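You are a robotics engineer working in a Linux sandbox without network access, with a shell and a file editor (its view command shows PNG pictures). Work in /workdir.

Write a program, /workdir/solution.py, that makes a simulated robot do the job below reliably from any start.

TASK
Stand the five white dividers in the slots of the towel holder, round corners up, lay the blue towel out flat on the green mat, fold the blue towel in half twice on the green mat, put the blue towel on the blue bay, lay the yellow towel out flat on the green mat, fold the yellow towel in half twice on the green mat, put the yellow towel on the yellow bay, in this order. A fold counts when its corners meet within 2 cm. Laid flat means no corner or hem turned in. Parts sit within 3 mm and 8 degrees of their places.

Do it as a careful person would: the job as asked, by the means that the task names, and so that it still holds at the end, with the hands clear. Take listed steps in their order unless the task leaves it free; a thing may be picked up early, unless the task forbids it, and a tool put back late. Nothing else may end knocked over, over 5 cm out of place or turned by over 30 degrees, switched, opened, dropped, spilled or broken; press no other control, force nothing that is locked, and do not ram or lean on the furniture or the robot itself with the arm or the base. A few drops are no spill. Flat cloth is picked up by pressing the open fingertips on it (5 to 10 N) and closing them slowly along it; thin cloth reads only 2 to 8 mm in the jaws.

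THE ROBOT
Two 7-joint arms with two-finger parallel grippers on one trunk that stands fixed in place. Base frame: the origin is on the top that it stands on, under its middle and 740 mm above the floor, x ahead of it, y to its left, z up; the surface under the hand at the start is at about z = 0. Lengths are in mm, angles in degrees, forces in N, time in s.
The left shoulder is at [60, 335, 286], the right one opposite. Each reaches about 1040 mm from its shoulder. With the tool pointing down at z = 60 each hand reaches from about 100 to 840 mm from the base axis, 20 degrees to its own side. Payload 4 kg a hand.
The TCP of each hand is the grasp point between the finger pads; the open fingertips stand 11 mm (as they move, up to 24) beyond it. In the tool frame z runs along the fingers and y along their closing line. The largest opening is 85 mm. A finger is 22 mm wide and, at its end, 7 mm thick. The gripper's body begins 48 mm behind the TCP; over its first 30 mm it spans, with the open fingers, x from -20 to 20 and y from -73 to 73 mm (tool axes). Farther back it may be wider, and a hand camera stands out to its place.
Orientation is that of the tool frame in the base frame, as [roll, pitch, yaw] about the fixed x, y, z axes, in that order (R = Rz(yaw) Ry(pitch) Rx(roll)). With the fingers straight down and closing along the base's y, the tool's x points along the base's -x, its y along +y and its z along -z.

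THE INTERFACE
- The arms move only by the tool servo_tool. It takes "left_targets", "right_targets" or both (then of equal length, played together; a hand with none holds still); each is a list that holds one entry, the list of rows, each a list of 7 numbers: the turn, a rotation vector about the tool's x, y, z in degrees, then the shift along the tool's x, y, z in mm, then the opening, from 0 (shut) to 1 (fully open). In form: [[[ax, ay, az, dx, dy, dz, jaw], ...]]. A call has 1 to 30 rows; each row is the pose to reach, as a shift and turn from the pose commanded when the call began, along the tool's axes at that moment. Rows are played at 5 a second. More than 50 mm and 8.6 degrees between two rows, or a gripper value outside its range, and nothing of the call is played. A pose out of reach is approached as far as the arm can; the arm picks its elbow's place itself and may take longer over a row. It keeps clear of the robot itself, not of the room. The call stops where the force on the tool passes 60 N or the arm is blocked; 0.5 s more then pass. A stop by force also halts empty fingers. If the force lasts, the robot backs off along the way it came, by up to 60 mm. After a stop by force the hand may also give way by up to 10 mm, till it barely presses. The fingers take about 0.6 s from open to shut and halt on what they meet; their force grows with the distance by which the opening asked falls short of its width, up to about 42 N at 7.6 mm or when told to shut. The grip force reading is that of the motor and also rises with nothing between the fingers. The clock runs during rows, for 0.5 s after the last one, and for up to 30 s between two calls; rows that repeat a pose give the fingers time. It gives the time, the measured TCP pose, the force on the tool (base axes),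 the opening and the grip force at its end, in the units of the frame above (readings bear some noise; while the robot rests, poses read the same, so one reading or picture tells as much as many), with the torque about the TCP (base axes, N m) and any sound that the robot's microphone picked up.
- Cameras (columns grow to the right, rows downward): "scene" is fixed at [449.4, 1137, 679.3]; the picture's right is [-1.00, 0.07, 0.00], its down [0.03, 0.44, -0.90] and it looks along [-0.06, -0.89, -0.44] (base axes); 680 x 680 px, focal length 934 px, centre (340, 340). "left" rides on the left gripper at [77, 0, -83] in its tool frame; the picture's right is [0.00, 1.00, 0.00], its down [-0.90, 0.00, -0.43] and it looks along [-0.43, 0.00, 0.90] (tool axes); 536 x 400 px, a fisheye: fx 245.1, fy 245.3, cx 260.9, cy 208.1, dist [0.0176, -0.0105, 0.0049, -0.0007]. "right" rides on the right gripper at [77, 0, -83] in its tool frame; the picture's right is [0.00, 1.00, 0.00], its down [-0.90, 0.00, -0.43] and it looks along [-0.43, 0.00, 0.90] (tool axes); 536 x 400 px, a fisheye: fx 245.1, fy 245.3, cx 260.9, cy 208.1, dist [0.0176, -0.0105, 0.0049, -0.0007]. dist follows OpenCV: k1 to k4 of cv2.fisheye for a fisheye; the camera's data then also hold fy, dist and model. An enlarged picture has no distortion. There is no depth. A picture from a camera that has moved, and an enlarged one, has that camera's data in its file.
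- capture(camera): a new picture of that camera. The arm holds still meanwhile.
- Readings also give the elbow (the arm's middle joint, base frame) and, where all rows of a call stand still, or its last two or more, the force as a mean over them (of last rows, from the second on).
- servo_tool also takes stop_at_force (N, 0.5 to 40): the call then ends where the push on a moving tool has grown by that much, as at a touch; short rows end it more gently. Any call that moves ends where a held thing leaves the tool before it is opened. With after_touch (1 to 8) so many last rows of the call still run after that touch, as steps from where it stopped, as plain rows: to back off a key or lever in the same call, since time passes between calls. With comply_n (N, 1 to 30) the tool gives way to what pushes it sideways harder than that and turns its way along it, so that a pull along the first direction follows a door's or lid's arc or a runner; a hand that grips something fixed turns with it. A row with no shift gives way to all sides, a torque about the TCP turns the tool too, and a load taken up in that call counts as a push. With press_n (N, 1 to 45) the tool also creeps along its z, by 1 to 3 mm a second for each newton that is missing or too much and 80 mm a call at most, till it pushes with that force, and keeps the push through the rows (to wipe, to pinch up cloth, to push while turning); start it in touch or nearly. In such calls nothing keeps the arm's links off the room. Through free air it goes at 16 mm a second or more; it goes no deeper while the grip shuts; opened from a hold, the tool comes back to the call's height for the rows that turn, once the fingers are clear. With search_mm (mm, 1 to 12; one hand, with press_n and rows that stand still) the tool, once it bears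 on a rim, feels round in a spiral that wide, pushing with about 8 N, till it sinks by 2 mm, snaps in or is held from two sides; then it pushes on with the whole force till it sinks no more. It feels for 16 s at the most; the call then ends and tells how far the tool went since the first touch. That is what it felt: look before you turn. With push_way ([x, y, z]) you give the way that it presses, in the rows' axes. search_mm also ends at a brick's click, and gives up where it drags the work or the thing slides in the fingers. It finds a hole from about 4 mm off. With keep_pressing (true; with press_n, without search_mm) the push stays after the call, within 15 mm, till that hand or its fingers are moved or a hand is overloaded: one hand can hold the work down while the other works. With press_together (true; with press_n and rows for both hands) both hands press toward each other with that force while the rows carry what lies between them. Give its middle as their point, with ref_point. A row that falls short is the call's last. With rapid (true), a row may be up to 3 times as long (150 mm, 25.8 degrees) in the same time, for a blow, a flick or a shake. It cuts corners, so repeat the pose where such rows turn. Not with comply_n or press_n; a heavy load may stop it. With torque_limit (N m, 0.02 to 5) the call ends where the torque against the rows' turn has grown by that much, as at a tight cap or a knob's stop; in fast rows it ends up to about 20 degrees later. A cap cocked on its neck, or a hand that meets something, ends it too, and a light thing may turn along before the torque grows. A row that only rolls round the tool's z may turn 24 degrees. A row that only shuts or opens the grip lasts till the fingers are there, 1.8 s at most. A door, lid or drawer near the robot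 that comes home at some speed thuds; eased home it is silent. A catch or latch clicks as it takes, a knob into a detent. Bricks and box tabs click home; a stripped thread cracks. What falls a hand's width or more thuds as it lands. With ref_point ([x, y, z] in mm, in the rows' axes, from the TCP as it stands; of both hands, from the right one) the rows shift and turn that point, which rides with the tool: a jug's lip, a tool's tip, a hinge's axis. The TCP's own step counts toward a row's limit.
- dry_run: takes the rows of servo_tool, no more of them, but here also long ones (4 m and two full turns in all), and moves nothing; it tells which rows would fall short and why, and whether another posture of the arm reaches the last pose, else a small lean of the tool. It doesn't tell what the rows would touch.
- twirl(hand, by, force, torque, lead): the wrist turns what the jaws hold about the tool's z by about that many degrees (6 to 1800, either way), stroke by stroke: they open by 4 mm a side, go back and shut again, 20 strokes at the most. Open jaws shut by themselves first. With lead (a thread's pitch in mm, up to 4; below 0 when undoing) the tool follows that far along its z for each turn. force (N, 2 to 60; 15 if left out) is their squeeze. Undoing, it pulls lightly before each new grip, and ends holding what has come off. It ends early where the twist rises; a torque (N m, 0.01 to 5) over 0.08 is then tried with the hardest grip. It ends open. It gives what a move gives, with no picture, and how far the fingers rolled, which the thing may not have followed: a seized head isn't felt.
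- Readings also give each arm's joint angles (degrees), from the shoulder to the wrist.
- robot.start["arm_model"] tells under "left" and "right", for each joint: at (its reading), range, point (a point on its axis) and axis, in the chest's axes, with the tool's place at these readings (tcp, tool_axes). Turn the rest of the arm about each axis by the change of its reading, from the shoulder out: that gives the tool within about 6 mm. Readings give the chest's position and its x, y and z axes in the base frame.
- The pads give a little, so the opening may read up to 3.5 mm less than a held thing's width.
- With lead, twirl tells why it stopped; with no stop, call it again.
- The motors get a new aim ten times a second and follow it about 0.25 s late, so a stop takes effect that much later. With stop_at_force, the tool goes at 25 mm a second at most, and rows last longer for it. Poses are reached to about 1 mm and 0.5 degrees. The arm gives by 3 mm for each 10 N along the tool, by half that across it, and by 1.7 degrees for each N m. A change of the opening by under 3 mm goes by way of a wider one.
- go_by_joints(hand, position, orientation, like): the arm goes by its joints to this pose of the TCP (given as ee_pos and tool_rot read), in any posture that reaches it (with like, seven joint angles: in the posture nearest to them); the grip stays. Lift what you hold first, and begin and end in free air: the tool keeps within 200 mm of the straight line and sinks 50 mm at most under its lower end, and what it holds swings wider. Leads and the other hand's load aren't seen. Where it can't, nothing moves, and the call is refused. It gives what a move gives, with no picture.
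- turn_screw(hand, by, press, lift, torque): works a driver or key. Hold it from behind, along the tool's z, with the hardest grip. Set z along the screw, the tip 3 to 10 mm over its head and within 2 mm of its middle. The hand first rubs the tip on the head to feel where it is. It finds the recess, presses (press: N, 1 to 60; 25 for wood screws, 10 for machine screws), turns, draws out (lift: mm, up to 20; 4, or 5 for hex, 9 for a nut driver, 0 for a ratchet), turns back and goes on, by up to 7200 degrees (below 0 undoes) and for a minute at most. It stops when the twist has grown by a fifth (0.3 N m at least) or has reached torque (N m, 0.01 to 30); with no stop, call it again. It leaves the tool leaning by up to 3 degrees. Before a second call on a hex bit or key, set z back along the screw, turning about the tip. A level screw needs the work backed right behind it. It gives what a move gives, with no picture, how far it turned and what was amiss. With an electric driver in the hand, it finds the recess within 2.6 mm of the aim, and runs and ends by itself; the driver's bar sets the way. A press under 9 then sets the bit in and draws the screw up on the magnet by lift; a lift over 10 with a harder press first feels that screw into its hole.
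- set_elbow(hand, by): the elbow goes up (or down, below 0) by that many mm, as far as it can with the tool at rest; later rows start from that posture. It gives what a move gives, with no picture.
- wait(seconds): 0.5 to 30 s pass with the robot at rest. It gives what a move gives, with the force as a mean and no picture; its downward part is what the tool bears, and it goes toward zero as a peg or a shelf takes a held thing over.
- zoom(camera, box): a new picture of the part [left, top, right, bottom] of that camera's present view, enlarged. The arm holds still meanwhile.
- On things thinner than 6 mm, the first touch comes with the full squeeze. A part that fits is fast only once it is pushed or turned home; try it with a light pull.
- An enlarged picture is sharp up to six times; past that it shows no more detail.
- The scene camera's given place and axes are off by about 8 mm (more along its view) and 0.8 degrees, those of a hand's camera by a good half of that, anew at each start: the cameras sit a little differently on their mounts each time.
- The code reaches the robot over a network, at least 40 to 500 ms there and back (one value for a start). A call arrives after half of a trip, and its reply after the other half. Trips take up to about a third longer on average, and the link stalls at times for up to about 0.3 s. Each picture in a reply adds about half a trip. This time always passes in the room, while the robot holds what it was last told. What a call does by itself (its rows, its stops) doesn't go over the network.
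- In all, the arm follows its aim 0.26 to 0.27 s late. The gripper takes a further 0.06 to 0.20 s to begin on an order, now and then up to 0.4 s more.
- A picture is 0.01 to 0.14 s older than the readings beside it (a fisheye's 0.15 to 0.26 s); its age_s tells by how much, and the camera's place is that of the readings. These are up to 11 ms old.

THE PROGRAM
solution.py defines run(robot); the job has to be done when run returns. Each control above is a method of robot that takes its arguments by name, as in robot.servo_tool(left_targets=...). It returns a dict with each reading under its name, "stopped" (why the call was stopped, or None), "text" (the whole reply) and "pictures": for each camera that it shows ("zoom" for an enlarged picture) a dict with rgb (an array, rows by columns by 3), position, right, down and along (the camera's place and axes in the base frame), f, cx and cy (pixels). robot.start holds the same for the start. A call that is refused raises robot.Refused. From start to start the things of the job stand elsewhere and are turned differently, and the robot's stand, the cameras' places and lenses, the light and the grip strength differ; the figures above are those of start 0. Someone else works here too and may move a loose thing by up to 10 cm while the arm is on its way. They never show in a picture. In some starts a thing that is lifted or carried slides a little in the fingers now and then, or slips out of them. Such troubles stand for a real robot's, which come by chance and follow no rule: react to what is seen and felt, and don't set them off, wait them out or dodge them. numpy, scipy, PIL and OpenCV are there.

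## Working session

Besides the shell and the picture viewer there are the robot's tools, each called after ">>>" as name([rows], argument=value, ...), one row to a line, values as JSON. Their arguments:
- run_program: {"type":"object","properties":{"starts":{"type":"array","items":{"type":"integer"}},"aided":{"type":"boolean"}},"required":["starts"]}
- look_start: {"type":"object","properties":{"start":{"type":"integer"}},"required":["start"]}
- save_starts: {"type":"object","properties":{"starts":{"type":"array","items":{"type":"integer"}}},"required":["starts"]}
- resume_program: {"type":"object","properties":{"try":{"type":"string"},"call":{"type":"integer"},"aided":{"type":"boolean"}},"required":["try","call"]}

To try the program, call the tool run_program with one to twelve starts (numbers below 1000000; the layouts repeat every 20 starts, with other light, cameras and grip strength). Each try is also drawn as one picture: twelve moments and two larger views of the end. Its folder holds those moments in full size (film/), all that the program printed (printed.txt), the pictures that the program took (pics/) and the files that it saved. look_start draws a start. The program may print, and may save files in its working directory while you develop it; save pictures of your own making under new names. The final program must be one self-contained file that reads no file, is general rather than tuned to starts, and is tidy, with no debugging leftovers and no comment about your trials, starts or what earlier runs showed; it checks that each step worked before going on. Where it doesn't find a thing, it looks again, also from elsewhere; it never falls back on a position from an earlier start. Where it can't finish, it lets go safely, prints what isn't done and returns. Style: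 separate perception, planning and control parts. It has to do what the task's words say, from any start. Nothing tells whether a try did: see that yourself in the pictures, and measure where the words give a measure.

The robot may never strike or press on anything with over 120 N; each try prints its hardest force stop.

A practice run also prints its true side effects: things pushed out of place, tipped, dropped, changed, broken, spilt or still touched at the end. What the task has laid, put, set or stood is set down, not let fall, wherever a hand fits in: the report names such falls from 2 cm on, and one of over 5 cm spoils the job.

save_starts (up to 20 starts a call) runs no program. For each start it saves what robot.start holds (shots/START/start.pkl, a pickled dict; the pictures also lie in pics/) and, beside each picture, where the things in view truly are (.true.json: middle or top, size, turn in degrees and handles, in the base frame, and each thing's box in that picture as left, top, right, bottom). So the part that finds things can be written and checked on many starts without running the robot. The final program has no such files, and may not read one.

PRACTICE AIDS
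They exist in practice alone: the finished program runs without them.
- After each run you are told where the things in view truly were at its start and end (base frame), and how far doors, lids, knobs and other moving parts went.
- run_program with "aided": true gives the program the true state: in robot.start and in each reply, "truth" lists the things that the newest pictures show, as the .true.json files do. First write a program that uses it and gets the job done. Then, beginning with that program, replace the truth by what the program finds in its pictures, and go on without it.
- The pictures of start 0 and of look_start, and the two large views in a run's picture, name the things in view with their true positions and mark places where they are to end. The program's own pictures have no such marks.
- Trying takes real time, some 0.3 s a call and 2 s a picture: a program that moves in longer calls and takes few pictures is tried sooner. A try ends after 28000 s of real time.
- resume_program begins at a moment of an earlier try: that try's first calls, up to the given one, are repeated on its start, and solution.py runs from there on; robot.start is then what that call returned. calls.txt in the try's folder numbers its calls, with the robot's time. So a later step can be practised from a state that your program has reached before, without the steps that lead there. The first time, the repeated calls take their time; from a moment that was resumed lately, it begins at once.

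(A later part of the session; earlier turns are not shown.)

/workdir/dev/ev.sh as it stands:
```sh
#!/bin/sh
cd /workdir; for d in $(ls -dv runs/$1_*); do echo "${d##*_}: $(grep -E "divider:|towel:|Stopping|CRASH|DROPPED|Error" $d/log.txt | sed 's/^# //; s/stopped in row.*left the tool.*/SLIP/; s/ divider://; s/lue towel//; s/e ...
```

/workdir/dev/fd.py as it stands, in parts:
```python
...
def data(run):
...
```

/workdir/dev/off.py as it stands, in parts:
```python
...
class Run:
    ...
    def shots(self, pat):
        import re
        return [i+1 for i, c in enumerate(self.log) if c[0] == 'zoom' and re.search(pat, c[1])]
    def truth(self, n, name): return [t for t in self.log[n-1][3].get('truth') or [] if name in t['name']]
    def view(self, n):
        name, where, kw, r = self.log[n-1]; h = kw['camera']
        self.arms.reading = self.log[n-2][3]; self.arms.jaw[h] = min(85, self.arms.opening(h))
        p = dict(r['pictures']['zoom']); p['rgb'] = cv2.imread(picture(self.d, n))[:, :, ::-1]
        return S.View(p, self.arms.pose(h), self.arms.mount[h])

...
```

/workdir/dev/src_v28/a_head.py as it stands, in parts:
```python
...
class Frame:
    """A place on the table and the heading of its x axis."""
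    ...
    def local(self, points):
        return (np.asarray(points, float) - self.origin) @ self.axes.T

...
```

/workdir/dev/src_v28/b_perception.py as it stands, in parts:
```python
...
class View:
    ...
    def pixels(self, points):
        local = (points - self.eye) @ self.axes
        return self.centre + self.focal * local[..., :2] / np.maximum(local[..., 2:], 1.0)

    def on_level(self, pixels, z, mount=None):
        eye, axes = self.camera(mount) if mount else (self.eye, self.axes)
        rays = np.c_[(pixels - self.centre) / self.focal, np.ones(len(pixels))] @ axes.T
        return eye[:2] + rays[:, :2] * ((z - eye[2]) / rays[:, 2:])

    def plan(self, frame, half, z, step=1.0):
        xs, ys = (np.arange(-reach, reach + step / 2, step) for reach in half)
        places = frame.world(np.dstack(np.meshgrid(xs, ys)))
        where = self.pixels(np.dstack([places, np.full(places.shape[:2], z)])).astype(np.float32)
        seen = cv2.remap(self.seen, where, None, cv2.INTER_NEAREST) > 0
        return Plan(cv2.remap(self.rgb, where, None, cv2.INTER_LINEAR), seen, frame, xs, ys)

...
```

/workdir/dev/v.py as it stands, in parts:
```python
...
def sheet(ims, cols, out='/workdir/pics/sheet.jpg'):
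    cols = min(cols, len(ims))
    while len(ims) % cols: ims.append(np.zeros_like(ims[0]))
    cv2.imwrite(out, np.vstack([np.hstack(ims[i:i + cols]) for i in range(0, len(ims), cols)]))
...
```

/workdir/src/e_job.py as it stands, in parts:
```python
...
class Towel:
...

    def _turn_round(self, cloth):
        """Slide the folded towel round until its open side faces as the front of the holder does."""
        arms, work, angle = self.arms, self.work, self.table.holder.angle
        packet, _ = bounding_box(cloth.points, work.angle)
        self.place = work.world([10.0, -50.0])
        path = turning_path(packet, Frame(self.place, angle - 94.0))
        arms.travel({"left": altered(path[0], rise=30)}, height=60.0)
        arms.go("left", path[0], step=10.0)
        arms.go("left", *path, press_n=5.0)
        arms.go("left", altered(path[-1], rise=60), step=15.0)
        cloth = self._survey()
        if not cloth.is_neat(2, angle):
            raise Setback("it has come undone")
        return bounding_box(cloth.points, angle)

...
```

>>> run_program(starts=[29,30,31,32,33,34,35,36,37,38,39,40], aided=true)

```text
start 29: the program ran to its end; ended at 1691 s after 609 calls; force stops 0; side effects: none; picture: runs/093_start29/film.png
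truly, at the start (base frame, mm): white divider middle [580.0, -417.0, 44.0], turned 13.0 degrees; white divider middle [571.0, -376.0, 44.0], turned 13.0 degrees; white divider middle [562.0, -335.0, 44.0], turned 13.0 degrees; white divider middle [553.0, -294.0, 44.0], turned 13.0 degrees; white divider middle [544.0, -253.0, 44.0], turned 13.0 degrees; blue towel middle [281.0, 348.0, 23.0], its own corners [[221.0, 386.0, 3.0], [297.0, 330.0, 4.0], [364.0, 234.0, 12.0], [226.0, 411.0, 38.0]], 27% lying open; green mat top [365.0, 60.0, 0.0], turned -90.0 degrees; blue bay top [305.0, -237.0, 12.0], turned -90.0 degrees; yellow towel middle [481.0, 348.0, 23.0], its own corners [[421.0, 386.0, 3.0], [497.0, 330.0, 4.0], [566.0, 236.0, 12.0], [426.0, 409.0, 37.0]], 27% lying open; yellow bay top [305.0, -433.0, 12.0], turned -90.0 degrees; divider stand middle [562.0, -335.0, 9.0], turned 13.0 degrees; wooden towel holder middle [315.0, -335.0, 13.0], turned -90.0 degrees
truly, at the end (base frame, mm): white divider middle [312.0, -532.0, 50.0], turned 0.0 degrees; white divider middle [408.0, -434.0, 50.0], turned 90.0 degrees; white divider middle [311.0, -337.0, 50.0], turned 0.0 degrees; white divider middle [409.0, -239.0, 50.0], turned 90.0 degrees; white divider middle [312.0, -141.0, 50.0], turned 0.0 degrees; blue towel middle [309.0, -236.0, 24.0], its own corners [[260.0, -304.0, 36.0], [242.0, -295.0, 15.0], [247.0, -308.0, 18.0], [241.0, -302.0, 24.0]], 27% lying open; green mat top [365.0, 60.0, 0.0], turned -90.0 degrees; blue bay top [305.0, -239.0, 12.0], turned -90.0 degrees; yellow towel middle [307.0, -432.0, 24.0], its own corners [[241.0, -497.0, 29.0], [244.0, -473.0, 24.0], [265.0, -502.0, 41.0], [242.0, -498.0, 35.0]], 26% lying open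; yellow bay top [305.0, -434.0, 12.0], turned -90.0 degrees; divider stand middle [562.0, -335.0, 9.0], turned 13.0 degrees; wooden towel holder middle [315.0, -337.0, 13.0], turned -90.0 degrees

start 30: the program ran to its end; ended at 916 s after 392 calls; force stops 0; side effects: none; picture: runs/093_start30/film.png
truly, at the start (base frame, mm): white divider middle [570.0, -441.0, 44.0], turned 3.0 degrees; white divider middle [567.0, -399.0, 44.0], turned 3.0 degrees; white divider middle [565.0, -357.0, 44.0], turned 3.0 degrees; white divider middle [562.0, -315.0, 44.0], turned 3.0 degrees; white divider middle [560.0, -273.0, 44.0], turned 3.0 degrees; blue towel middle [281.0, 348.0, 23.0], its own corners [[221.0, 386.0, 3.0], [297.0, 330.0, 4.0], [364.0, 234.0, 12.0], [226.0, 411.0, 38.0]], 27% lying open; green mat top [365.0, 60.0, 0.0], turned -90.0 degrees; blue bay top [305.0, -237.0, 12.0], turned -90.0 degrees; yellow towel middle [481.0, 348.0, 23.0], its own corners [[421.0, 386.0, 3.0], [497.0, 330.0, 4.0], [566.0, 236.0, 12.0], [426.0, 409.0, 37.0]], 27% lying open; yellow bay top [305.0, -433.0, 12.0], turned -90.0 degrees; divider stand middle [565.0, -357.0, 9.0], turned 3.0 degrees; wooden towel holder middle [315.0, -335.0, 13.0], turned -90.0 degrees
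truly, at the end (base frame, mm): white divider middle [311.0, -530.0, 50.0], turned 0.0 degrees; white divider middle [408.0, -433.0, 50.0], turned 90.0 degrees; white divider middle [312.0, -335.0, 50.0], turned 0.0 degrees; white divider middle [408.0, -237.0, 50.0], turned 90.0 degrees; white divider middle [311.0, -140.0, 50.0], turned 0.0 degrees; blue towel middle [300.0, -237.0, 23.0], its own corners [[239.0, -305.0, 15.0], [229.0, -305.0, 22.0], [233.0, -293.0, 28.0], [241.0, -298.0, 34.0]], 27% lying open; green mat top [365.0, 60.0, 0.0], turned -90.0 degrees; blue bay top [305.0, -238.0, 12.0], turned -90.0 degrees; yellow towel middle [303.0, -431.0, 23.0], its own corners [[242.0, -493.0, 15.0], [230.0, -493.0, 22.0], [236.0, -491.0, 30.0], [247.0, -496.0, 39.0]], 27% lying open; yellow bay top [305.0, -433.0, 12.0], turned -90.0 degrees; divider stand middle [565.0, -357.0, 9.0], turned 3.0 degrees; wooden towel holder middle [315.0, -335.0, 13.0], turned -90.0 degrees

start 31: the program ran to its end; ended at 1147 s after 442 calls; force stops 0; side effects: none; picture: runs/093_start31/film.png
truly, at the start (base frame, mm): white divider middle [594.0, -413.0, 44.0], turned 6.0 degrees; white divider middle [589.0, -371.0, 44.0], turned 6.0 degrees; white divider middle [585.0, -329.0, 44.0], turned 6.0 degrees; white divider middle [580.0, -288.0, 44.0], turned 6.0 degrees; white divider middle [576.0, -246.0, 44.0], turned 6.0 degrees; blue towel middle [281.0, 348.0, 23.0], its own corners [[221.0, 386.0, 3.0], [297.0, 330.0, 4.0], [364.0, 234.0, 12.0], [226.0, 411.0, 38.0]], 27% lying open; green mat top [365.0, 60.0, 0.0], turned -90.0 degrees; blue bay top [305.0, -237.0, 12.0], turned -90.0 degrees; yellow towel middle [481.0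, 348.0, 23.0], its own corners [[421.0, 386.0, 3.0], [497.0, 330.0, 4.0], [566.0, 236.0, 12.0], [426.0, 409.0, 37.0]], 27% lying open; yellow bay top [305.0, -433.0, 12.0], turned -90.0 degrees; divider stand middle [585.0, -329.0, 9.0], turned 6.0 degrees; wooden towel holder middle [315.0, -335.0, 13.0], turned -90.0 degrees
truly, at the end (base frame, mm): white divider middle [312.0, -531.0, 50.0], turned 0.0 degrees; white divider middle [408.0, -433.0, 50.0], turned 90.0 degrees; white divider middle [311.0, -335.0, 50.0], turned 0.0 degrees; white divider middle [408.0, -238.0, 50.0], turned 90.0 degrees; white divider middle [311.0, -140.0, 50.0], turned 0.0 degrees; blue towel middle [303.0, -240.0, 24.0], its own corners [[243.0, -306.0, 15.0], [239.0, -297.0, 37.0], [236.0, -299.0, 24.0], [232.0, -305.0, 15.0]], 28% lying open; green mat top [365.0, 60.0, 0.0], turned -90.0 degrees; blue bay top [305.0, -238.0, 12.0], turned -90.0 degrees; yellow towel middle [306.0, -433.0, 24.0], its own corners [[241.0, -502.0, 18.0], [254.0, -495.0, 15.0], [249.0, -494.0, 37.0], [242.0, -499.0, 24.0]], 27% lying open; yellow bay top [305.0, -433.0, 12.0], turned -90.0 degrees; divider stand middle [585.0, -329.0, 9.0], turned 6.0 degrees; wooden towel holder middle [315.0, -335.0, 13.0], turned -90.0 degrees

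start 32: the program ran to its end; ended at 872 s after 392 calls; force stops 0; side effects: none; picture: runs/093_start32/film.png
truly, at the start (base frame, mm): white divider middle [632.0, -395.0, 44.0], turned 26.0 degrees; white divider middle [613.0, -358.0, 44.0], turned 26.0 degrees; white divider middle [594.0, -320.0, 44.0], turned 26.0 degrees; white divider middle [576.0, -283.0, 44.0], turned 26.0 degrees; white divider middle [557.0, -245.0, 44.0], turned 26.0 degrees; blue towel middle [281.0, 348.0, 23.0], its own corners [[221.0, 386.0, 3.0], [297.0, 330.0, 4.0], [364.0, 234.0, 12.0], [226.0, 411.0, 38.0]], 27% lying open; green mat top [365.0, 60.0, 0.0], turned -90.0 degrees; blue bay top [305.0, -237.0, 12.0], turned -90.0 degrees; yellow towel middle [481.0, 348.0, 23.0], its own corners [[421.0, 386.0, 3.0], [497.0, 330.0, 4.0], [566.0, 236.0, 12.0], [426.0, 409.0, 37.0]], 27% lying open; yellow bay top [305.0, -433.0, 12.0], turned -90.0 degrees; wooden towel holder middle [315.0, -335.0, 13.0], turned -90.0 degrees; divider stand middle [594.0, -320.0, 9.0], turned 26.0 degrees
truly, at the end (base frame, mm): white divider middle [310.0, -531.0, 50.0], turned 0.0 degrees; white divider middle [406.0, -434.0, 50.0], turned 90.0 degrees; white divider middle [309.0, -336.0, 50.0], turned 0.0 degrees; white divider middle [408.0, -239.0, 50.0], turned 90.0 degrees; white divider middle [310.0, -141.0, 50.0], turned 0.0 degrees; blue towel middle [300.0, -239.0, 23.0], its own corners [[236.0, -300.0, 15.0], [240.0, -295.0, 36.0], [231.0, -298.0, 26.0], [224.0, -299.0, 18.0]], 27% lying open; green mat top [365.0, 60.0, 0.0], turned -90.0 degrees; blue bay top [304.0, -239.0, 12.0], turned -90.0 degrees; yellow towel middle [302.0,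 -429.0, 24.0], its own corners [[243.0, -485.0, 15.0], [243.0, -488.0, 34.0], [237.0, -492.0, 25.0], [231.0, -494.0, 15.0]], 28% lying open; yellow bay top [303.0, -434.0, 12.0], turned -90.0 degrees; wooden towel holder middle [314.0, -336.0, 13.0], turned -90.0 degrees; divider stand middle [594.0, -320.0, 9.0], turned 26.0 degrees

start 33: the program ran to its end; ended at 1887 s after 660 calls; force stops 4, the hardest at 78 N; side effects: none; picture: runs/093_start33/film.png
truly, at the start (base frame, mm): white divider middle [625.0, -400.0, 44.0], turned 14.0 degrees; white divider middle [615.0, -359.0, 44.0], turned 14.0 degrees; white divider middle [604.0, -319.0, 44.0], turned 14.0 degrees; white divider middle [594.0, -278.0, 44.0], turned 14.0 degrees; white divider middle [583.0, -237.0, 44.0], turned 14.0 degrees; blue towel middle [281.0, 348.0, 23.0], its own corners [[221.0, 386.0, 3.0], [297.0, 330.0, 4.0], [364.0, 234.0, 12.0], [226.0, 411.0, 38.0]], 27% lying open; green mat top [365.0, 60.0, 0.0], turned -90.0 degrees; blue bay top [305.0, -237.0, 12.0], turned -90.0 degrees; yellow towel middle [481.0, 348.0, 23.0], its own corners [[421.0, 386.0, 3.0], [497.0, 330.0, 4.0], [566.0, 236.0, 12.0], [426.0, 409.0, 37.0]], 27% lying open; yellow bay top [305.0, -433.0, 12.0], turned -90.0 degrees; divider stand middle [604.0, -319.0, 9.0], turned 14.0 degrees; wooden towel holder middle [315.0, -335.0, 13.0], turned -90.0 degrees
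truly, at the end (base frame, mm): white divider middle [319.0, -550.0, 50.0], turned 1.0 degrees; white divider middle [415.0, -453.0, 50.0], turned 91.0 degrees; white divider middle [317.0, -356.0, 50.0], turned 1.0 degrees; white divider middle [413.0, -258.0, 50.0], turned 90.0 degrees; white divider middle [316.0, -160.0, 50.0], turned 1.0 degrees; blue towel middle [310.0, -255.0, 25.0], its own corners [[240.0, -191.0, 15.0], [268.0, -196.0, 15.0], [248.0, -198.0, 38.0], [245.0, -177.0, 23.0]], 28% lying open; green mat top [365.0, 60.0, 0.0], turned -90.0 degrees; blue bay top [310.0, -258.0, 12.0], turned -89.0 degrees; yellow towel middle [468.0, 83.0, 5.0], its own corners [[499.0, -106.0, 3.0], [291.0, 67.0, 3.0], [445.0, 275.0, 15.0], [495.0, 51.0, 3.0]], 84% lying open; yellow bay top [312.0, -453.0, 12.0], turned -89.0 degrees; wooden towel holder middle [321.0, -356.0, 13.0], turned -89.0 degrees; divider stand middle [604.0, -319.0, 9.0], turned 14.0 degrees

start 34: the program ran to its end; ended at 1427 s after 544 calls; force stops 0; side effects: none; picture: runs/093_start34/film.png
truly, at the start (base frame, mm): white divider middle [545.0, -398.0, 44.0], turned -6.0 degrees; white divider middle [549.0, -357.0, 44.0], turned -6.0 degrees; white divider middle [553.0, -315.0, 44.0], turned -6.0 degrees; white divider middle [557.0, -273.0, 44.0], turned -6.0 degrees; white divider middle [561.0, -231.0, 44.0], turned -6.0 degrees; blue towel middle [281.0, 348.0, 23.0], its own corners [[221.0, 386.0, 3.0], [297.0, 330.0, 4.0], [364.0, 234.0, 12.0], [226.0, 411.0, 38.0]], 27% lying open; green mat top [365.0, 60.0, 0.0], turned -90.0 degrees; blue bay top [305.0, -237.0, 12.0], turned -90.0 degrees; yellow towel middle [481.0, 348.0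, 23.0], its own corners [[421.0, 386.0, 3.0], [497.0, 330.0, 4.0], [566.0, 236.0, 12.0], [426.0, 409.0, 37.0]], 27% lying open; yellow bay top [305.0, -433.0, 12.0], turned -90.0 degrees; divider stand middle [553.0, -315.0, 9.0], turned -6.0 degrees; wooden towel holder middle [315.0, -335.0, 13.0], turned -90.0 degrees
truly, at the end (base frame, mm): white divider middle [312.0, -530.0, 50.0], turned 0.0 degrees; white divider middle [408.0, -433.0, 50.0], turned 90.0 degrees; white divider middle [312.0, -335.0, 50.0], turned 0.0 degrees; white divider middle [408.0, -237.0, 50.0], turned 90.0 degrees; white divider middle [312.0, -140.0, 50.0], turned 0.0 degrees; blue towel middle [305.0, -238.0, 24.0], its own corners [[252.0, -310.0, 15.0], [237.0, -308.0, 22.0], [240.0, -298.0, 29.0], [242.0, -300.0, 35.0]], 27% lying open; green mat top [365.0, 60.0, 0.0], turned -90.0 degrees; blue bay top [305.0, -237.0, 12.0], turned -90.0 degrees; yellow towel middle [296.0, -425.0, 25.0], its own corners [[233.0, -374.0, 15.0], [226.0, -359.0, 20.0], [228.0, -359.0, 30.0], [244.0, -375.0, 40.0]], 28% lying open; yellow bay top [305.0, -432.0, 12.0], turned -90.0 degrees; divider stand middle [553.0, -315.0, 9.0], turned -6.0 degrees; wooden towel holder middle [315.0, -335.0, 13.0], turned -90.0 degrees

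start 35: the program ran to its end; ended at 1668 s after 591 calls; force stops 0; side effects: none; picture: runs/093_start35/film.png
truly, at the start (base frame, mm): white divider middle [553.0, -442.0, 44.0], turned 3.0 degrees; white divider middle [551.0, -400.0, 44.0], turned 3.0 degrees; white divider middle [549.0, -359.0, 44.0], turned 3.0 degrees; white divider middle [548.0, -317.0, 44.0], turned 3.0 degrees; white divider middle [546.0, -275.0, 44.0], turned 3.0 degrees; blue towel middle [281.0, 348.0, 23.0], its own corners [[221.0, 386.0, 3.0], [297.0, 330.0, 4.0], [364.0, 234.0, 12.0], [226.0, 411.0, 38.0]], 27% lying open; green mat top [365.0, 60.0, 0.0], turned -90.0 degrees; blue bay top [305.0, -237.0, 12.0], turned -90.0 degrees; yellow towel middle [481.0, 348.0, 23.0], its own corners [[421.0, 386.0, 3.0], [497.0, 330.0, 4.0], [566.0, 236.0, 12.0], [426.0, 409.0, 37.0]], 27% lying open; yellow bay top [305.0, -433.0, 12.0], turned -90.0 degrees; wooden towel holder middle [315.0, -335.0, 13.0], turned -90.0 degrees; divider stand middle [549.0, -359.0, 9.0], turned 3.0 degrees
truly, at the end (base frame, mm): white divider middle [312.0, -531.0, 50.0], turned 0.0 degrees; white divider middle [409.0, -433.0, 50.0], turned 90.0 degrees; white divider middle [312.0, -336.0, 50.0], turned 0.0 degrees; white divider middle [408.0, -238.0, 50.0], turned 90.0 degrees; white divider middle [312.0, -140.0, 50.0], turned 0.0 degrees; blue towel middle [298.0, -236.0, 24.0], its own corners [[234.0, -300.0, 16.0], [225.0, -302.0, 25.0], [227.0, -289.0, 30.0], [241.0, -296.0, 37.0]], 28% lying open; green mat top [365.0, 60.0, 0.0], turned -90.0 degrees; blue bay top [306.0, -238.0, 12.0], turned -90.0 degrees; yellow towel middle [305.0, -433.0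, 23.0], its own corners [[238.0, -492.0, 21.0], [243.0, -484.0, 15.0], [246.0, -493.0, 37.0], [228.0, -491.0, 26.0]], 27% lying open; yellow bay top [306.0, -433.0, 12.0], turned -90.0 degrees; divider stand middle [549.0, -359.0, 9.0], turned 3.0 degrees; wooden towel holder middle [316.0, -335.0, 13.0], turned -90.0 degrees

start 36: the program ran to its end; ended at 1286 s after 493 calls; force stops 0; side effects: none; picture: runs/093_start36/film.png
truly, at the start (base frame, mm): white divider middle [588.0, -394.0, 44.0], turned 20.0 degrees; white divider middle [573.0, -355.0, 44.0], turned 20.0 degrees; white divider middle [559.0, -315.0, 44.0], turned 20.0 degrees; white divider middle [545.0, -276.0, 44.0], turned 20.0 degrees; white divider middle [530.0, -236.0, 44.0], turned 20.0 degrees; blue towel middle [281.0, 348.0, 23.0], its own corners [[221.0, 386.0, 3.0], [297.0, 330.0, 4.0], [364.0, 234.0, 12.0], [226.0, 411.0, 38.0]], 27% lying open; green mat top [365.0, 60.0, 0.0], turned -90.0 degrees; blue bay top [305.0, -237.0, 12.0], turned -90.0 degrees; yellow towel middle [481.0, 348.0, 23.0], its own corners [[421.0, 386.0, 3.0], [497.0, 330.0, 4.0], [566.0, 236.0, 12.0], [426.0, 409.0, 37.0]], 27% lying open; yellow bay top [305.0, -433.0, 12.0], turned -90.0 degrees; divider stand middle [559.0, -315.0, 9.0], turned 20.0 degrees; wooden towel holder middle [315.0, -335.0, 13.0], turned -90.0 degrees
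truly, at the end (base frame, mm): white divider middle [311.0, -530.0, 50.0], turned 0.0 degrees; white divider middle [408.0, -433.0, 50.0], turned 90.0 degrees; white divider middle [311.0, -335.0, 50.0], turned 0.0 degrees; white divider middle [409.0, -237.0, 50.0], turned 90.0 degrees; white divider middle [311.0, -140.0, 50.0], turned 0.0 degrees; blue towel middle [304.0, -232.0, 24.0], its own corners [[249.0, -289.0, 15.0], [243.0, -294.0, 35.0], [237.0, -296.0, 22.0], [235.0, -295.0, 15.0]], 27% lying open; green mat top [365.0, 60.0, 0.0], turned -90.0 degrees; blue bay top [306.0, -237.0, 12.0], turned -90.0 degrees; yellow towel middle [306.0, -425.0, 24.0], its own corners [[237.0, -490.0, 25.0], [269.0, -489.0, 35.0], [247.0, -481.0, 15.0], [235.0, -496.0, 15.0]], 29% lying open; yellow bay top [305.0, -432.0, 12.0], turned -90.0 degrees; divider stand middle [559.0, -315.0, 9.0], turned 20.0 degrees; wooden towel holder middle [315.0, -335.0, 13.0], turned -90.0 degrees

start 37: the program ran to its end; ended at 1131 s after 444 calls; force stops 0; side effects: none; picture: runs/093_start37/film.png
truly, at the start (base frame, mm): white divider middle [570.0, -392.0, 44.0], turned 3.0 degrees; white divider middle [568.0, -350.0, 44.0], turned 3.0 degrees; white divider middle [566.0, -308.0, 44.0], turned 3.0 degrees; white divider middle [563.0, -266.0, 44.0], turned 3.0 degrees; white divider middle [561.0, -224.0, 44.0], turned 3.0 degrees; blue towel middle [281.0, 348.0, 23.0], its own corners [[221.0, 386.0, 3.0], [297.0, 330.0, 4.0], [364.0, 234.0, 12.0], [226.0, 411.0, 38.0]], 27% lying open; green mat top [365.0, 60.0, 0.0], turned -90.0 degrees; blue bay top [305.0, -237.0, 12.0], turned -90.0 degrees; yellow towel middle [481.0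, 348.0, 23.0], its own corners [[421.0, 386.0, 3.0], [497.0, 330.0, 4.0], [566.0, 236.0, 12.0], [426.0, 409.0, 37.0]], 27% lying open; yellow bay top [305.0, -433.0, 12.0], turned -90.0 degrees; divider stand middle [566.0, -308.0, 9.0], turned 3.0 degrees; wooden towel holder middle [315.0, -335.0, 13.0], turned -90.0 degrees
truly, at the end (base frame, mm): white divider middle [312.0, -532.0, 50.0], turned 0.0 degrees; white divider middle [409.0, -435.0, 50.0], turned 90.0 degrees; white divider middle [312.0, -337.0, 50.0], turned 0.0 degrees; white divider middle [408.0, -240.0, 50.0], turned 90.0 degrees; white divider middle [312.0, -142.0, 50.0], turned 0.0 degrees; blue towel middle [299.0, -238.0, 23.0], its own corners [[240.0, -304.0, 15.0], [229.0, -304.0, 23.0], [231.0, -293.0, 28.0], [240.0, -299.0, 37.0]], 26% lying open; green mat top [365.0, 60.0, 0.0], turned -90.0 degrees; blue bay top [306.0, -240.0, 12.0], turned -90.0 degrees; yellow towel middle [306.0, -437.0, 24.0], its own corners [[239.0, -506.0, 20.0], [247.0, -494.0, 15.0], [253.0, -506.0, 40.0], [244.0, -507.0, 25.0]], 26% lying open; yellow bay top [306.0, -435.0, 12.0], turned -90.0 degrees; divider stand middle [566.0, -308.0, 9.0], turned 3.0 degrees; wooden towel holder middle [316.0, -337.0, 13.0], turned -90.0 degrees

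start 38: the program ran to its end; ended at 1036 s after 393 calls; force stops 0; side effects: none; picture: runs/093_start38/film.png
truly, at the start (base frame, mm): white divider middle [623.0, -383.0, 44.0], turned 27.0 degrees; white divider middle [604.0, -346.0, 44.0], turned 27.0 degrees; white divider middle [585.0, -309.0, 44.0], turned 27.0 degrees; white divider middle [566.0, -271.0, 44.0], turned 27.0 degrees; white divider middle [547.0, -234.0, 44.0], turned 27.0 degrees; blue towel middle [281.0, 348.0, 23.0], its own corners [[221.0, 386.0, 3.0], [297.0, 330.0, 4.0], [364.0, 234.0, 12.0], [226.0, 411.0, 38.0]], 27% lying open; green mat top [365.0, 60.0, 0.0], turned -90.0 degrees; blue bay top [305.0, -237.0, 12.0], turned -90.0 degrees; yellow towel middle [481.0, 348.0, 23.0], its own corners [[421.0, 386.0, 3.0], [497.0, 330.0, 4.0], [566.0, 236.0, 12.0], [426.0, 409.0, 37.0]], 27% lying open; yellow bay top [305.0, -433.0, 12.0], turned -90.0 degrees; divider stand middle [585.0, -309.0, 9.0], turned 27.0 degrees; wooden towel holder middle [315.0, -335.0, 13.0], turned -90.0 degrees
truly, at the end (base frame, mm): white divider middle [312.0, -530.0, 50.0], turned 0.0 degrees; white divider middle [408.0, -433.0, 50.0], turned 90.0 degrees; white divider middle [310.0, -336.0, 50.0], turned 0.0 degrees; white divider middle [408.0, -238.0, 50.0], turned 90.0 degrees; white divider middle [310.0, -140.0, 50.0], turned 0.0 degrees; blue towel middle [306.0, -237.0, 24.0], its own corners [[248.0, -293.0, 15.0], [246.0, -297.0, 37.0], [241.0, -302.0, 25.0], [237.0, -302.0, 17.0]], 26% lying open; green mat top [365.0, 60.0, 0.0], turned -90.0 degrees; blue bay top [305.0, -238.0, 12.0], turned -90.0 degrees; yellow towel middle [307.0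, -432.0, 24.0], its own corners [[240.0, -497.0, 19.0], [248.0, -492.0, 15.0], [260.0, -500.0, 42.0], [242.0, -500.0, 24.0]], 26% lying open; yellow bay top [305.0, -433.0, 12.0], turned -90.0 degrees; divider stand middle [585.0, -309.0, 9.0], turned 27.0 degrees; wooden towel holder middle [315.0, -335.0, 13.0], turned -90.0 degrees

start 39: the program ran to its end; ended at 1062 s after 418 calls; force stops 0; side effects: none; picture: runs/093_start39/film.png
truly, at the start (base frame, mm): white divider middle [547.0, -416.0, 44.0], turned -20.0 degrees; white divider middle [561.0, -376.0, 44.0], turned -20.0 degrees; white divider middle [576.0, -337.0, 44.0], turned -20.0 degrees; white divider middle [591.0, -298.0, 44.0], turned -20.0 degrees; white divider middle [605.0, -258.0, 44.0], turned -20.0 degrees; blue towel middle [281.0, 348.0, 23.0], its own corners [[221.0, 386.0, 3.0], [297.0, 330.0, 4.0], [364.0, 234.0, 12.0], [226.0, 411.0, 38.0]], 27% lying open; green mat top [365.0, 60.0, 0.0], turned -90.0 degrees; blue bay top [305.0, -237.0, 12.0], turned -90.0 degrees; yellow towel middle [481.0, 348.0, 23.0], its own corners [[421.0, 386.0, 3.0], [497.0, 330.0, 4.0], [566.0, 236.0, 12.0], [426.0, 409.0, 37.0]], 27% lying open; yellow bay top [305.0, -433.0, 12.0], turned -90.0 degrees; divider stand middle [576.0, -337.0, 9.0], turned -20.0 degrees; wooden towel holder middle [315.0, -335.0, 13.0], turned -90.0 degrees
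truly, at the end (base frame, mm): white divider middle [311.0, -530.0, 50.0], turned 0.0 degrees; white divider middle [407.0, -432.0, 50.0], turned 90.0 degrees; white divider middle [312.0, -335.0, 50.0], turned 0.0 degrees; white divider middle [408.0, -238.0, 50.0], turned 90.0 degrees; white divider middle [311.0, -140.0, 50.0], turned 0.0 degrees; blue towel middle [302.0, -233.0, 24.0], its own corners [[237.0, -291.0, 15.0], [231.0, -290.0, 23.0], [237.0, -293.0, 29.0], [242.0, -293.0, 35.0]], 26% lying open; green mat top [365.0, 60.0, 0.0], turned -90.0 degrees; blue bay top [305.0, -238.0, 12.0], turned -90.0 degrees; yellow towel middle [300.0, -431.0, 24.0], its own corners [[227.0, -497.0, 20.0], [232.0, -487.0, 15.0], [254.0, -499.0, 40.0], [232.0, -500.0, 25.0]], 26% lying open; yellow bay top [305.0, -433.0, 12.0], turned -90.0 degrees; divider stand middle [576.0, -337.0, 9.0], turned -20.0 degrees; wooden towel holder middle [315.0, -335.0, 13.0], turned -90.0 degrees

start 40: the program ran to its end; ended at 891 s after 383 calls; force stops 0; side effects: none; picture: runs/093_start40/film.png
truly, at the start (base frame, mm): white divider middle [599.0, -442.0, 44.0], turned 18.0 degrees; white divider middle [586.0, -402.0, 44.0], turned 18.0 degrees; white divider middle [573.0, -362.0, 44.0], turned 18.0 degrees; white divider middle [560.0, -322.0, 44.0], turned 18.0 degrees; white divider middle [547.0, -282.0, 44.0], turned 18.0 degrees; blue towel middle [281.0, 348.0, 23.0], its own corners [[221.0, 386.0, 3.0], [297.0, 330.0, 4.0], [364.0, 234.0, 12.0], [226.0, 411.0, 38.0]], 27% lying open; green mat top [365.0, 60.0, 0.0], turned -90.0 degrees; blue bay top [305.0, -237.0, 12.0], turned -90.0 degrees; yellow towel middle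 [481.0, 348.0, 23.0], its own corners [[421.0, 386.0, 3.0], [497.0, 330.0, 4.0], [566.0, 236.0, 12.0], [426.0, 409.0, 37.0]], 27% lying open; yellow bay top [305.0, -433.0, 12.0], turned -90.0 degrees; wooden towel holder middle [315.0, -335.0, 13.0], turned -90.0 degrees
truly, at the end (base frame, mm): white divider middle [312.0, -530.0, 50.0], turned 0.0 degrees; white divider middle [409.0, -432.0, 50.0], turned 90.0 degrees; white divider middle [311.0, -335.0, 50.0], turned 0.0 degrees; white divider middle [409.0, -238.0, 50.0], turned 90.0 degrees; white divider middle [311.0, -140.0, 50.0], turned 0.0 degrees; blue towel middle [306.0, -235.0, 24.0], its own corners [[251.0, -298.0, 15.0], [248.0, -295.0, 35.0], [244.0, -304.0, 25.0], [239.0, -304.0, 16.0]], 27% lying open; green mat top [365.0, 60.0, 0.0], turned -90.0 degrees; blue bay top [305.0, -238.0, 12.0], turned -90.0 degrees; yellow towel middle [308.0, -427.0, 24.0], its own corners [[255.0, -493.0, 15.0], [247.0, -488.0, 33.0], [246.0, -491.0, 25.0], [239.0, -494.0, 19.0]], 28% lying open; yellow bay top [305.0, -433.0, 12.0], turned -90.0 degrees; divider stand middle [573.0, -362.0, 9.0], turned 18.0 degrees; wooden towel holder middle [315.0, -335.0, 13.0], turned -90.0 degrees
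```

```bash
cd /workdir; sh dev/ev.sh 093; python3 dev/fd.py 093
```

```text
start29: 257 b: SLIP;289 b: it trails too near the holder;
start30: 
start31: 332 y: the pinch missed a layer;
start32: 
start33: 231 b: the pinch missed a layer;2x 249 b: stopped in row 5 (right hand): the force on the tool ;261 b: stopped in row 4 (right hand): the force on the tool ;2x 270 b: the pinch missed a layer;2x 444 y: the left hand fell short of its goal;659 Stopping: the y could not be finished. Not done: fold th;
start34: 3x 353 y: it hangs doubled;511 y: the pinch missed a layer;
start35: 2x 239 b: the pinch missed a layer;
start36: 351 y: SLIP;383 y: it hangs doubled;407 y: SLIP;
start37: 
start38: 
start39: 245 b: the pinch missed a layer;
start40: 
== {}
29b fltt p0 | 85,108 -146,-38
29b sffltttt p1 | 12,-1 0,-3 | q20 w15.6 | 13,5 7,0 9,19 (21)
29y fltlttttlt p1 | 9,-1 -4,-6 | q25 w14.9 | 24,-3 25,-2 29,21 (36)
30b flt p0 | 0,-3 -4,-15 | q17 w16.3 | 0,-10 -12,-6 -7,2 (14)
30y fflt p0 | 3,-4 -2,-10 | q11 w16.1 | 0,-12 -2,-6 3,5 (17)
31b fltt p0 | -2,-7 2,-12 | q11 w14.6 | -1,-11 -7,-7 -9,-4 (11)
31y fltlttlt p1 | 8,-7 6,-12 | q13 w13.7 | 7,-13 4,-12 -1,-5 (15)
32b fl p0 | 2,-8 5,-10 | q14 w18.0 | -1,-12 -2,-5 -5,4 (16)
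32y fltt p0 | 12,-4 14,-12 | q15 w17.4 | 9,-12 7,-6 3,0 (15)
33b flt p0 | -270,8 -262,3
33b t p1
33b  p1 | -271,-23 -273,-23
33b  p1 | -271,-23 -273,-23
33b  p1 | -271,-23 -273,-23
33b  p1 | 22,3 11,-3 | q24 w13.7 | -5,-28 -19,-23 2,-20 (30)
33y flt p0 | -1,-2 -5,-14 | q18
33y Bsfltttt p1 | 7,-5 10,-9 | q14
34b flt p0 | -3,-6 0,-16 | q11 w13.8 | -2,-15 -12,-12 -10,-10 (17)
34y flsflsffflt p0 | 7,-1 14,-5 | q16 w14.5 | -15,-7 -15,-5 1,11 (24)
35b flt p0 | -267,8 -267,5
35b l p0 | -266,1 -264,-5
35b l p0 | 0,-2 -4,-17 | q14 w14.8 | 2,-9 -11,-7 -4,7 (17)
35y ffffsfltttltt p1 | 1,-6 5,-9 | q16 w13.2 | 8,-5 7,-15 9,3 (18)
36b fltt p0 | 5,-5 7,-10 | q18 w12.1 | 6,-14 7,-12 5,-6 (15)
36y flt p0 | 100,102 15,-36
36y sffltt p0 | 10,-11 8,-12 | q14 w13.8 | 15,-12 9,-10 8,22 (35)
37b flltltt p0 | 1,-4 -4,-12 | q16 w13.5 | 0,-11 -11,-9 -5,0 (14)
37y fltt p1 | 11,-5 1,-12 | q15 w14.1 | 12,-8 13,-3 12,6 (14)
38b fltt p0 | 4,-5 11,-13 | q13 w13.2 | 9,-11 9,-7 4,-2 (14)
38y fll p1 | 6,-4 1,-7 | q18 w12.4 | 5,-8 8,-6 8,12 (20)
39b flttllt p0 | 5,-3 7,-13 | q12 w13.4 | -1,-6 2,0 2,5 (11)
39y fl p1 | 5,-3 4,-11 | q19 w14.3 | 10,-5 13,0 12,22 (27)
40b fl p0 | 5,-7 10,-12 | q14 w14.8 | 6,-12 6,-7 -3,-3 (13)
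40y fltt p0 | 2,-8 9,-15 | q14 w14.2 | 1,-16 -2,-9 -5,-8 (16)
   0 half 21 mean -27,7 -41,-13 sd 102,32 97,10
   0 quarter 16 mean 4,-6 -2,-8 -1,4 sd 4,2 8,2 4,3
   0 bay 14 mean 1,-11 -3,-7 -2,0 sd 6,3 8,3 5,6
   1 half 12 mean -61,-8 -65,-12 sd 121,9 120,7
   1 quarter 9 mean 10,-4 5,-9 5,7 sd 5,4 5,5 3,5
   1 bay 7 mean 7,-9 5,-8 7,5 sd 6,9 10,8 5,13
   spreads [11, 11, 13, 14, 14, 14, 14, 15, 15, 15, 16, 16, 17, 17, 17, 18, 20, 21, 24, 27, 30, 35, 36]
```

```bash
cd /workdir && cat dev/off.py; sed -n 1,200p dev/v.py | head -70
```

```text
"""offline helpers: rebuild Views of a run"""
import sys, glob, types, pickle, numpy as np, cv2
sys.path.insert(0,'/workdir/dev')
from v import folder, calls, picture, sheet
S = types.ModuleType('S'); sys.modules['S'] = S
exec("".join(open(f).read() for f in sorted(glob.glob('/workdir/src/[a-e]_*.py'))), S.__dict__)
class Run:
    def __init__(self, run, start, cal=True):
        self.d = folder(run, start); self.log, st = calls(self.d)
        if 'left' not in st.get('pictures', {}): st = {**self.log[0][3], 'pictures': {h: self.log[i][3]['pictures'][h] for i, h in ((1, 'left'), (2, 'right'))}}
        self.arms = S.Arms(types.SimpleNamespace(start=st))
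        f = self.d + '/mounts.pk'
        try: m = pickle.load(open(f, 'rb'))
        except FileNotFoundError:
            m = {}
            for h in S.HANDS:
                ns = [n for n in self.shots(r'__init__/look$|alibrat') if self.log[n-1][2]['camera'] == h][-6:]
                vs = [self.view(n) for n in ns]
                mt = S.calibrate(vs, self.arms.mount[h], *S.find_mat(vs))[0]; m[h] = (mt.place, mt.axes)
            pickle.dump(m, open(f, 'wb'))
        self.arms.mount = {h: S.Mount(*v) for h, v in m.items()}
    def shots(self, pat):
        import re
        return [i+1 for i, c in enumerate(self.log) if c[0] == 'zoom' and re.search(pat, c[1])]
    def truth(self, n, name): return [t for t in self.log[n-1][3].get('truth') or [] if name in t['name']]
    def view(self, n):
        name, where, kw, r = self.log[n-1]; h = kw['camera']
        self.arms.reading = self.log[n-2][3]; self.arms.jaw[h] = min(85, self.arms.opening(h))
        p = dict(r['pictures']['zoom']); p['rgb'] = cv2.imread(picture(self.d, n))[:, :, ::-1]
        return S.View(p, self.arms.pose(h), self.arms.mount[h])

globals().update({k: v for k, v in S.__dict__.items() if not k.startswith('_') and k not in ('run',)})
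"""v.py pics RUN:START:n,n,n ... [size cols]   | v.py calls RUN START a b | v.py where RUN START pattern"""
import sys, glob, pickle, numpy as np, cv2, re, json
np.set_printoptions(precision=1, suppress=True, linewidth=250, legacy="1.25")
def folder(run, start):
    if run == '-': run = sorted(glob.glob('/workdir/runs/*'))[-1].split('/')[-1][:3]
    return glob.glob(f'/workdir/runs/{int(run):03d}_*start{start}')[0] if start != '-' else glob.glob(f'/workdir/runs/{int(run):03d}_*')[0]
_c = {}
def calls(d):
    if d not in _c: _c[d] = pickle.load(open(d + '/calls.pk', 'rb'))
    return _c[d]
def picture(d, n):
    log = calls(d)[0]
    shots = [i + 1 for i, c in enumerate(log) if c[0] in ('zoom', 'capture')]
    files = [f for f in sorted(glob.glob(d + '/pics/*.png'), key=lambda f: int(f.split('/')[-1].split('_')[0])) if not f.split('/')[-1].startswith('000')]
    files = files[-len(shots):]
    return files[shots.index(n)]
def tile(d, n, size, mark=True):
    n = min((i + 1 for i, c in enumerate(calls(d)[0]) if c[0] in ('zoom', 'capture')), key=lambda k: abs(k - n))
    name, where, kw, r = calls(d)[0][n - 1]
    im = cv2.imread(picture(d, n)); p = list(r['pictures'].values())[0]
    im = np.clip(im * (235 / np.percentile(im, 99)), 0, 255).astype(np.uint8)
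    s = size / im.shape[1]; im = cv2.resize(im, (size, size), interpolation=cv2.INTER_AREA)
    if "peek" in where and not mark: im = np.ascontiguousarray(im[::-1, ::-1])
    for t in (r.get('truth') or []) if mark else []:
        for i, c in enumerate(t.get('own_corners', [])):
            v = np.array(c) - p['position']; z = v @ p['along']
            if z > 10:
                u = (int(s * (p['cx'] + p['f'] * (v @ p['right']) / z)), int(s * (p['cy'] + p['f'] * (v @ p['down']) / z)))
                cv2.circle(im, u, 2, (0, 0, 255), -1); cv2.putText(im, str(i), (u[0] + 4, u[1]), 0, 0.4, (0, 0, 255), 1)
    cv2.putText(im, f"s{d.split('start')[-1]} #{n} {'/'.join(where.split('/')[-4:-2])}", (4, 14), 0, 0.42, (0, 0, 0), 3)
    cv2.putText(im, f"s{d.split('start')[-1]} #{n} {'/'.join(where.split('/')[-4:-2])}", (4, 14), 0, 0.42, (255, 255, 255), 1)
    return im
def sheet(ims, cols, out='/workdir/pics/sheet.jpg'):
    cols = min(cols, len(ims))
    while len(ims) % cols: ims.append(np.zeros_like(ims[0]))
    cv2.imwrite(out, np.vstack([np.hstack(ims[i:i + cols]) for i in range(0, len(ims), cols)]))
if __name__ == '__main__':
    a = sys.argv[1:]
    if a[0] == 'pics':
        import os; os.path.exists('/workdir/pics/sheet.jpg') and os.remove('/workdir/pics/sheet.jpg')
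        nums = [int(x) for x in a[1:] if x.isdigit()] + [380, 4][len([x for x in a[1:] if x.isdigit()]):]
        ims = []
        for spec in [x for x in a[1:] if ':' in x]:
            run, starts, sel = spec.split(':')
            for start in starts.split(','):
                d = folder(run, start)
                for x in sel.split(','):
                    ns = [int(x)] if x.isdigit() else [i + 1 for i, c in enumerate(calls(d)[0]) if c[0] in ('zoom', 'capture') and re.search(x, c[1])]
                    ims += [tile(d, n, nums[0], 'nomark' not in a) for n in ns]
        sheet(ims, nums[1]); print(len(ims), 'tiles')
    if a[0] == 'calls':
        d = folder(a[1], a[2]); log = calls(d)[0]
        for n in range(int(a[3]), min(len(log), int(a[4])) + 1):
            name, where, kw, r = log[n - 1]
            out = [n, name[:5], where[-44:], {k: v for k, v in kw.items() if 'targets' not in k and k not in ('box', 'seconds')} or '']
            for h in ('left', 'right'):
                if f'{h}_targets' in kw: out += [h[0], len(kw[f'{h}_targets'][0]), np.array(r[f'{h}_ee_pos']), 'F', np.array(r[f'{h}_ft_force']), 'o', r[f'{h}_opening']]
            if len(a) > 5 and name == 'zoom': out += [(t['name'][:12], t.get('middle', t.get('top')), t.get('turn')) for t in r.get('truth', []) if re.search(a[5], t['name'])]
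            print(*out)
```

```bash
cd /workdir && cat > dev/o_pk.py <<'E'
"""o_pk.py RUN id id ... : packet after fold, after turn, in bay (all turned alike)"""
import sys; sys.path.insert(0,'/workdir/dev')
import fd
from off import *
run=sys.argv[1]; D=[T for T in fd.data(run) if 'bay' in T]
rows=[[],[],[]]
for i in sys.argv[2:]:
    T=[T for T in D if T['id']==i][-1]; R=Run(run,i[:-1]); col={'b':'blue','y':'yellow'}[i[-1]]
    a,b=T['n']['quarter'],T['n']['bay']; m=[n for n in R.shots('_turn_round') if a<n<b][-1]
    for k,(n,ang,z) in enumerate(((a,90,15),(m,0,15),(b,0,27))):
        v=R.view(n); t=R.truth(n,col+' towel')[0]; f=Frame(np.array(t['centre'][:2]),ang)
        p=v.plan(f,(95,95),z,0.75); g=p.rgb.mean(2); g=np.clip((g/np.median(g[90:160,90:160])-0.55)*330,0,255)
        im=cv2.cvtColor(g.astype(np.uint8),8)
        for c in t['own_corners']:
            u=(f.local(v.on_level(v.pixels(np.array([c])),z)[0])+95)/0.75; cv2.circle(im,tuple(int(x) for x in u),2,(0,0,255),-1)
        im=np.ascontiguousarray(im[::-1]); cv2.putText(im,i,(3,13),0,.45,(0,160,0),1); rows[k].append(im)
sheet(sum(rows,[]),len(rows[0]))
E
python3 dev/o_pk.py 093 29y 36y 39y 29b 38y 40b
```

```text
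(no output)
```

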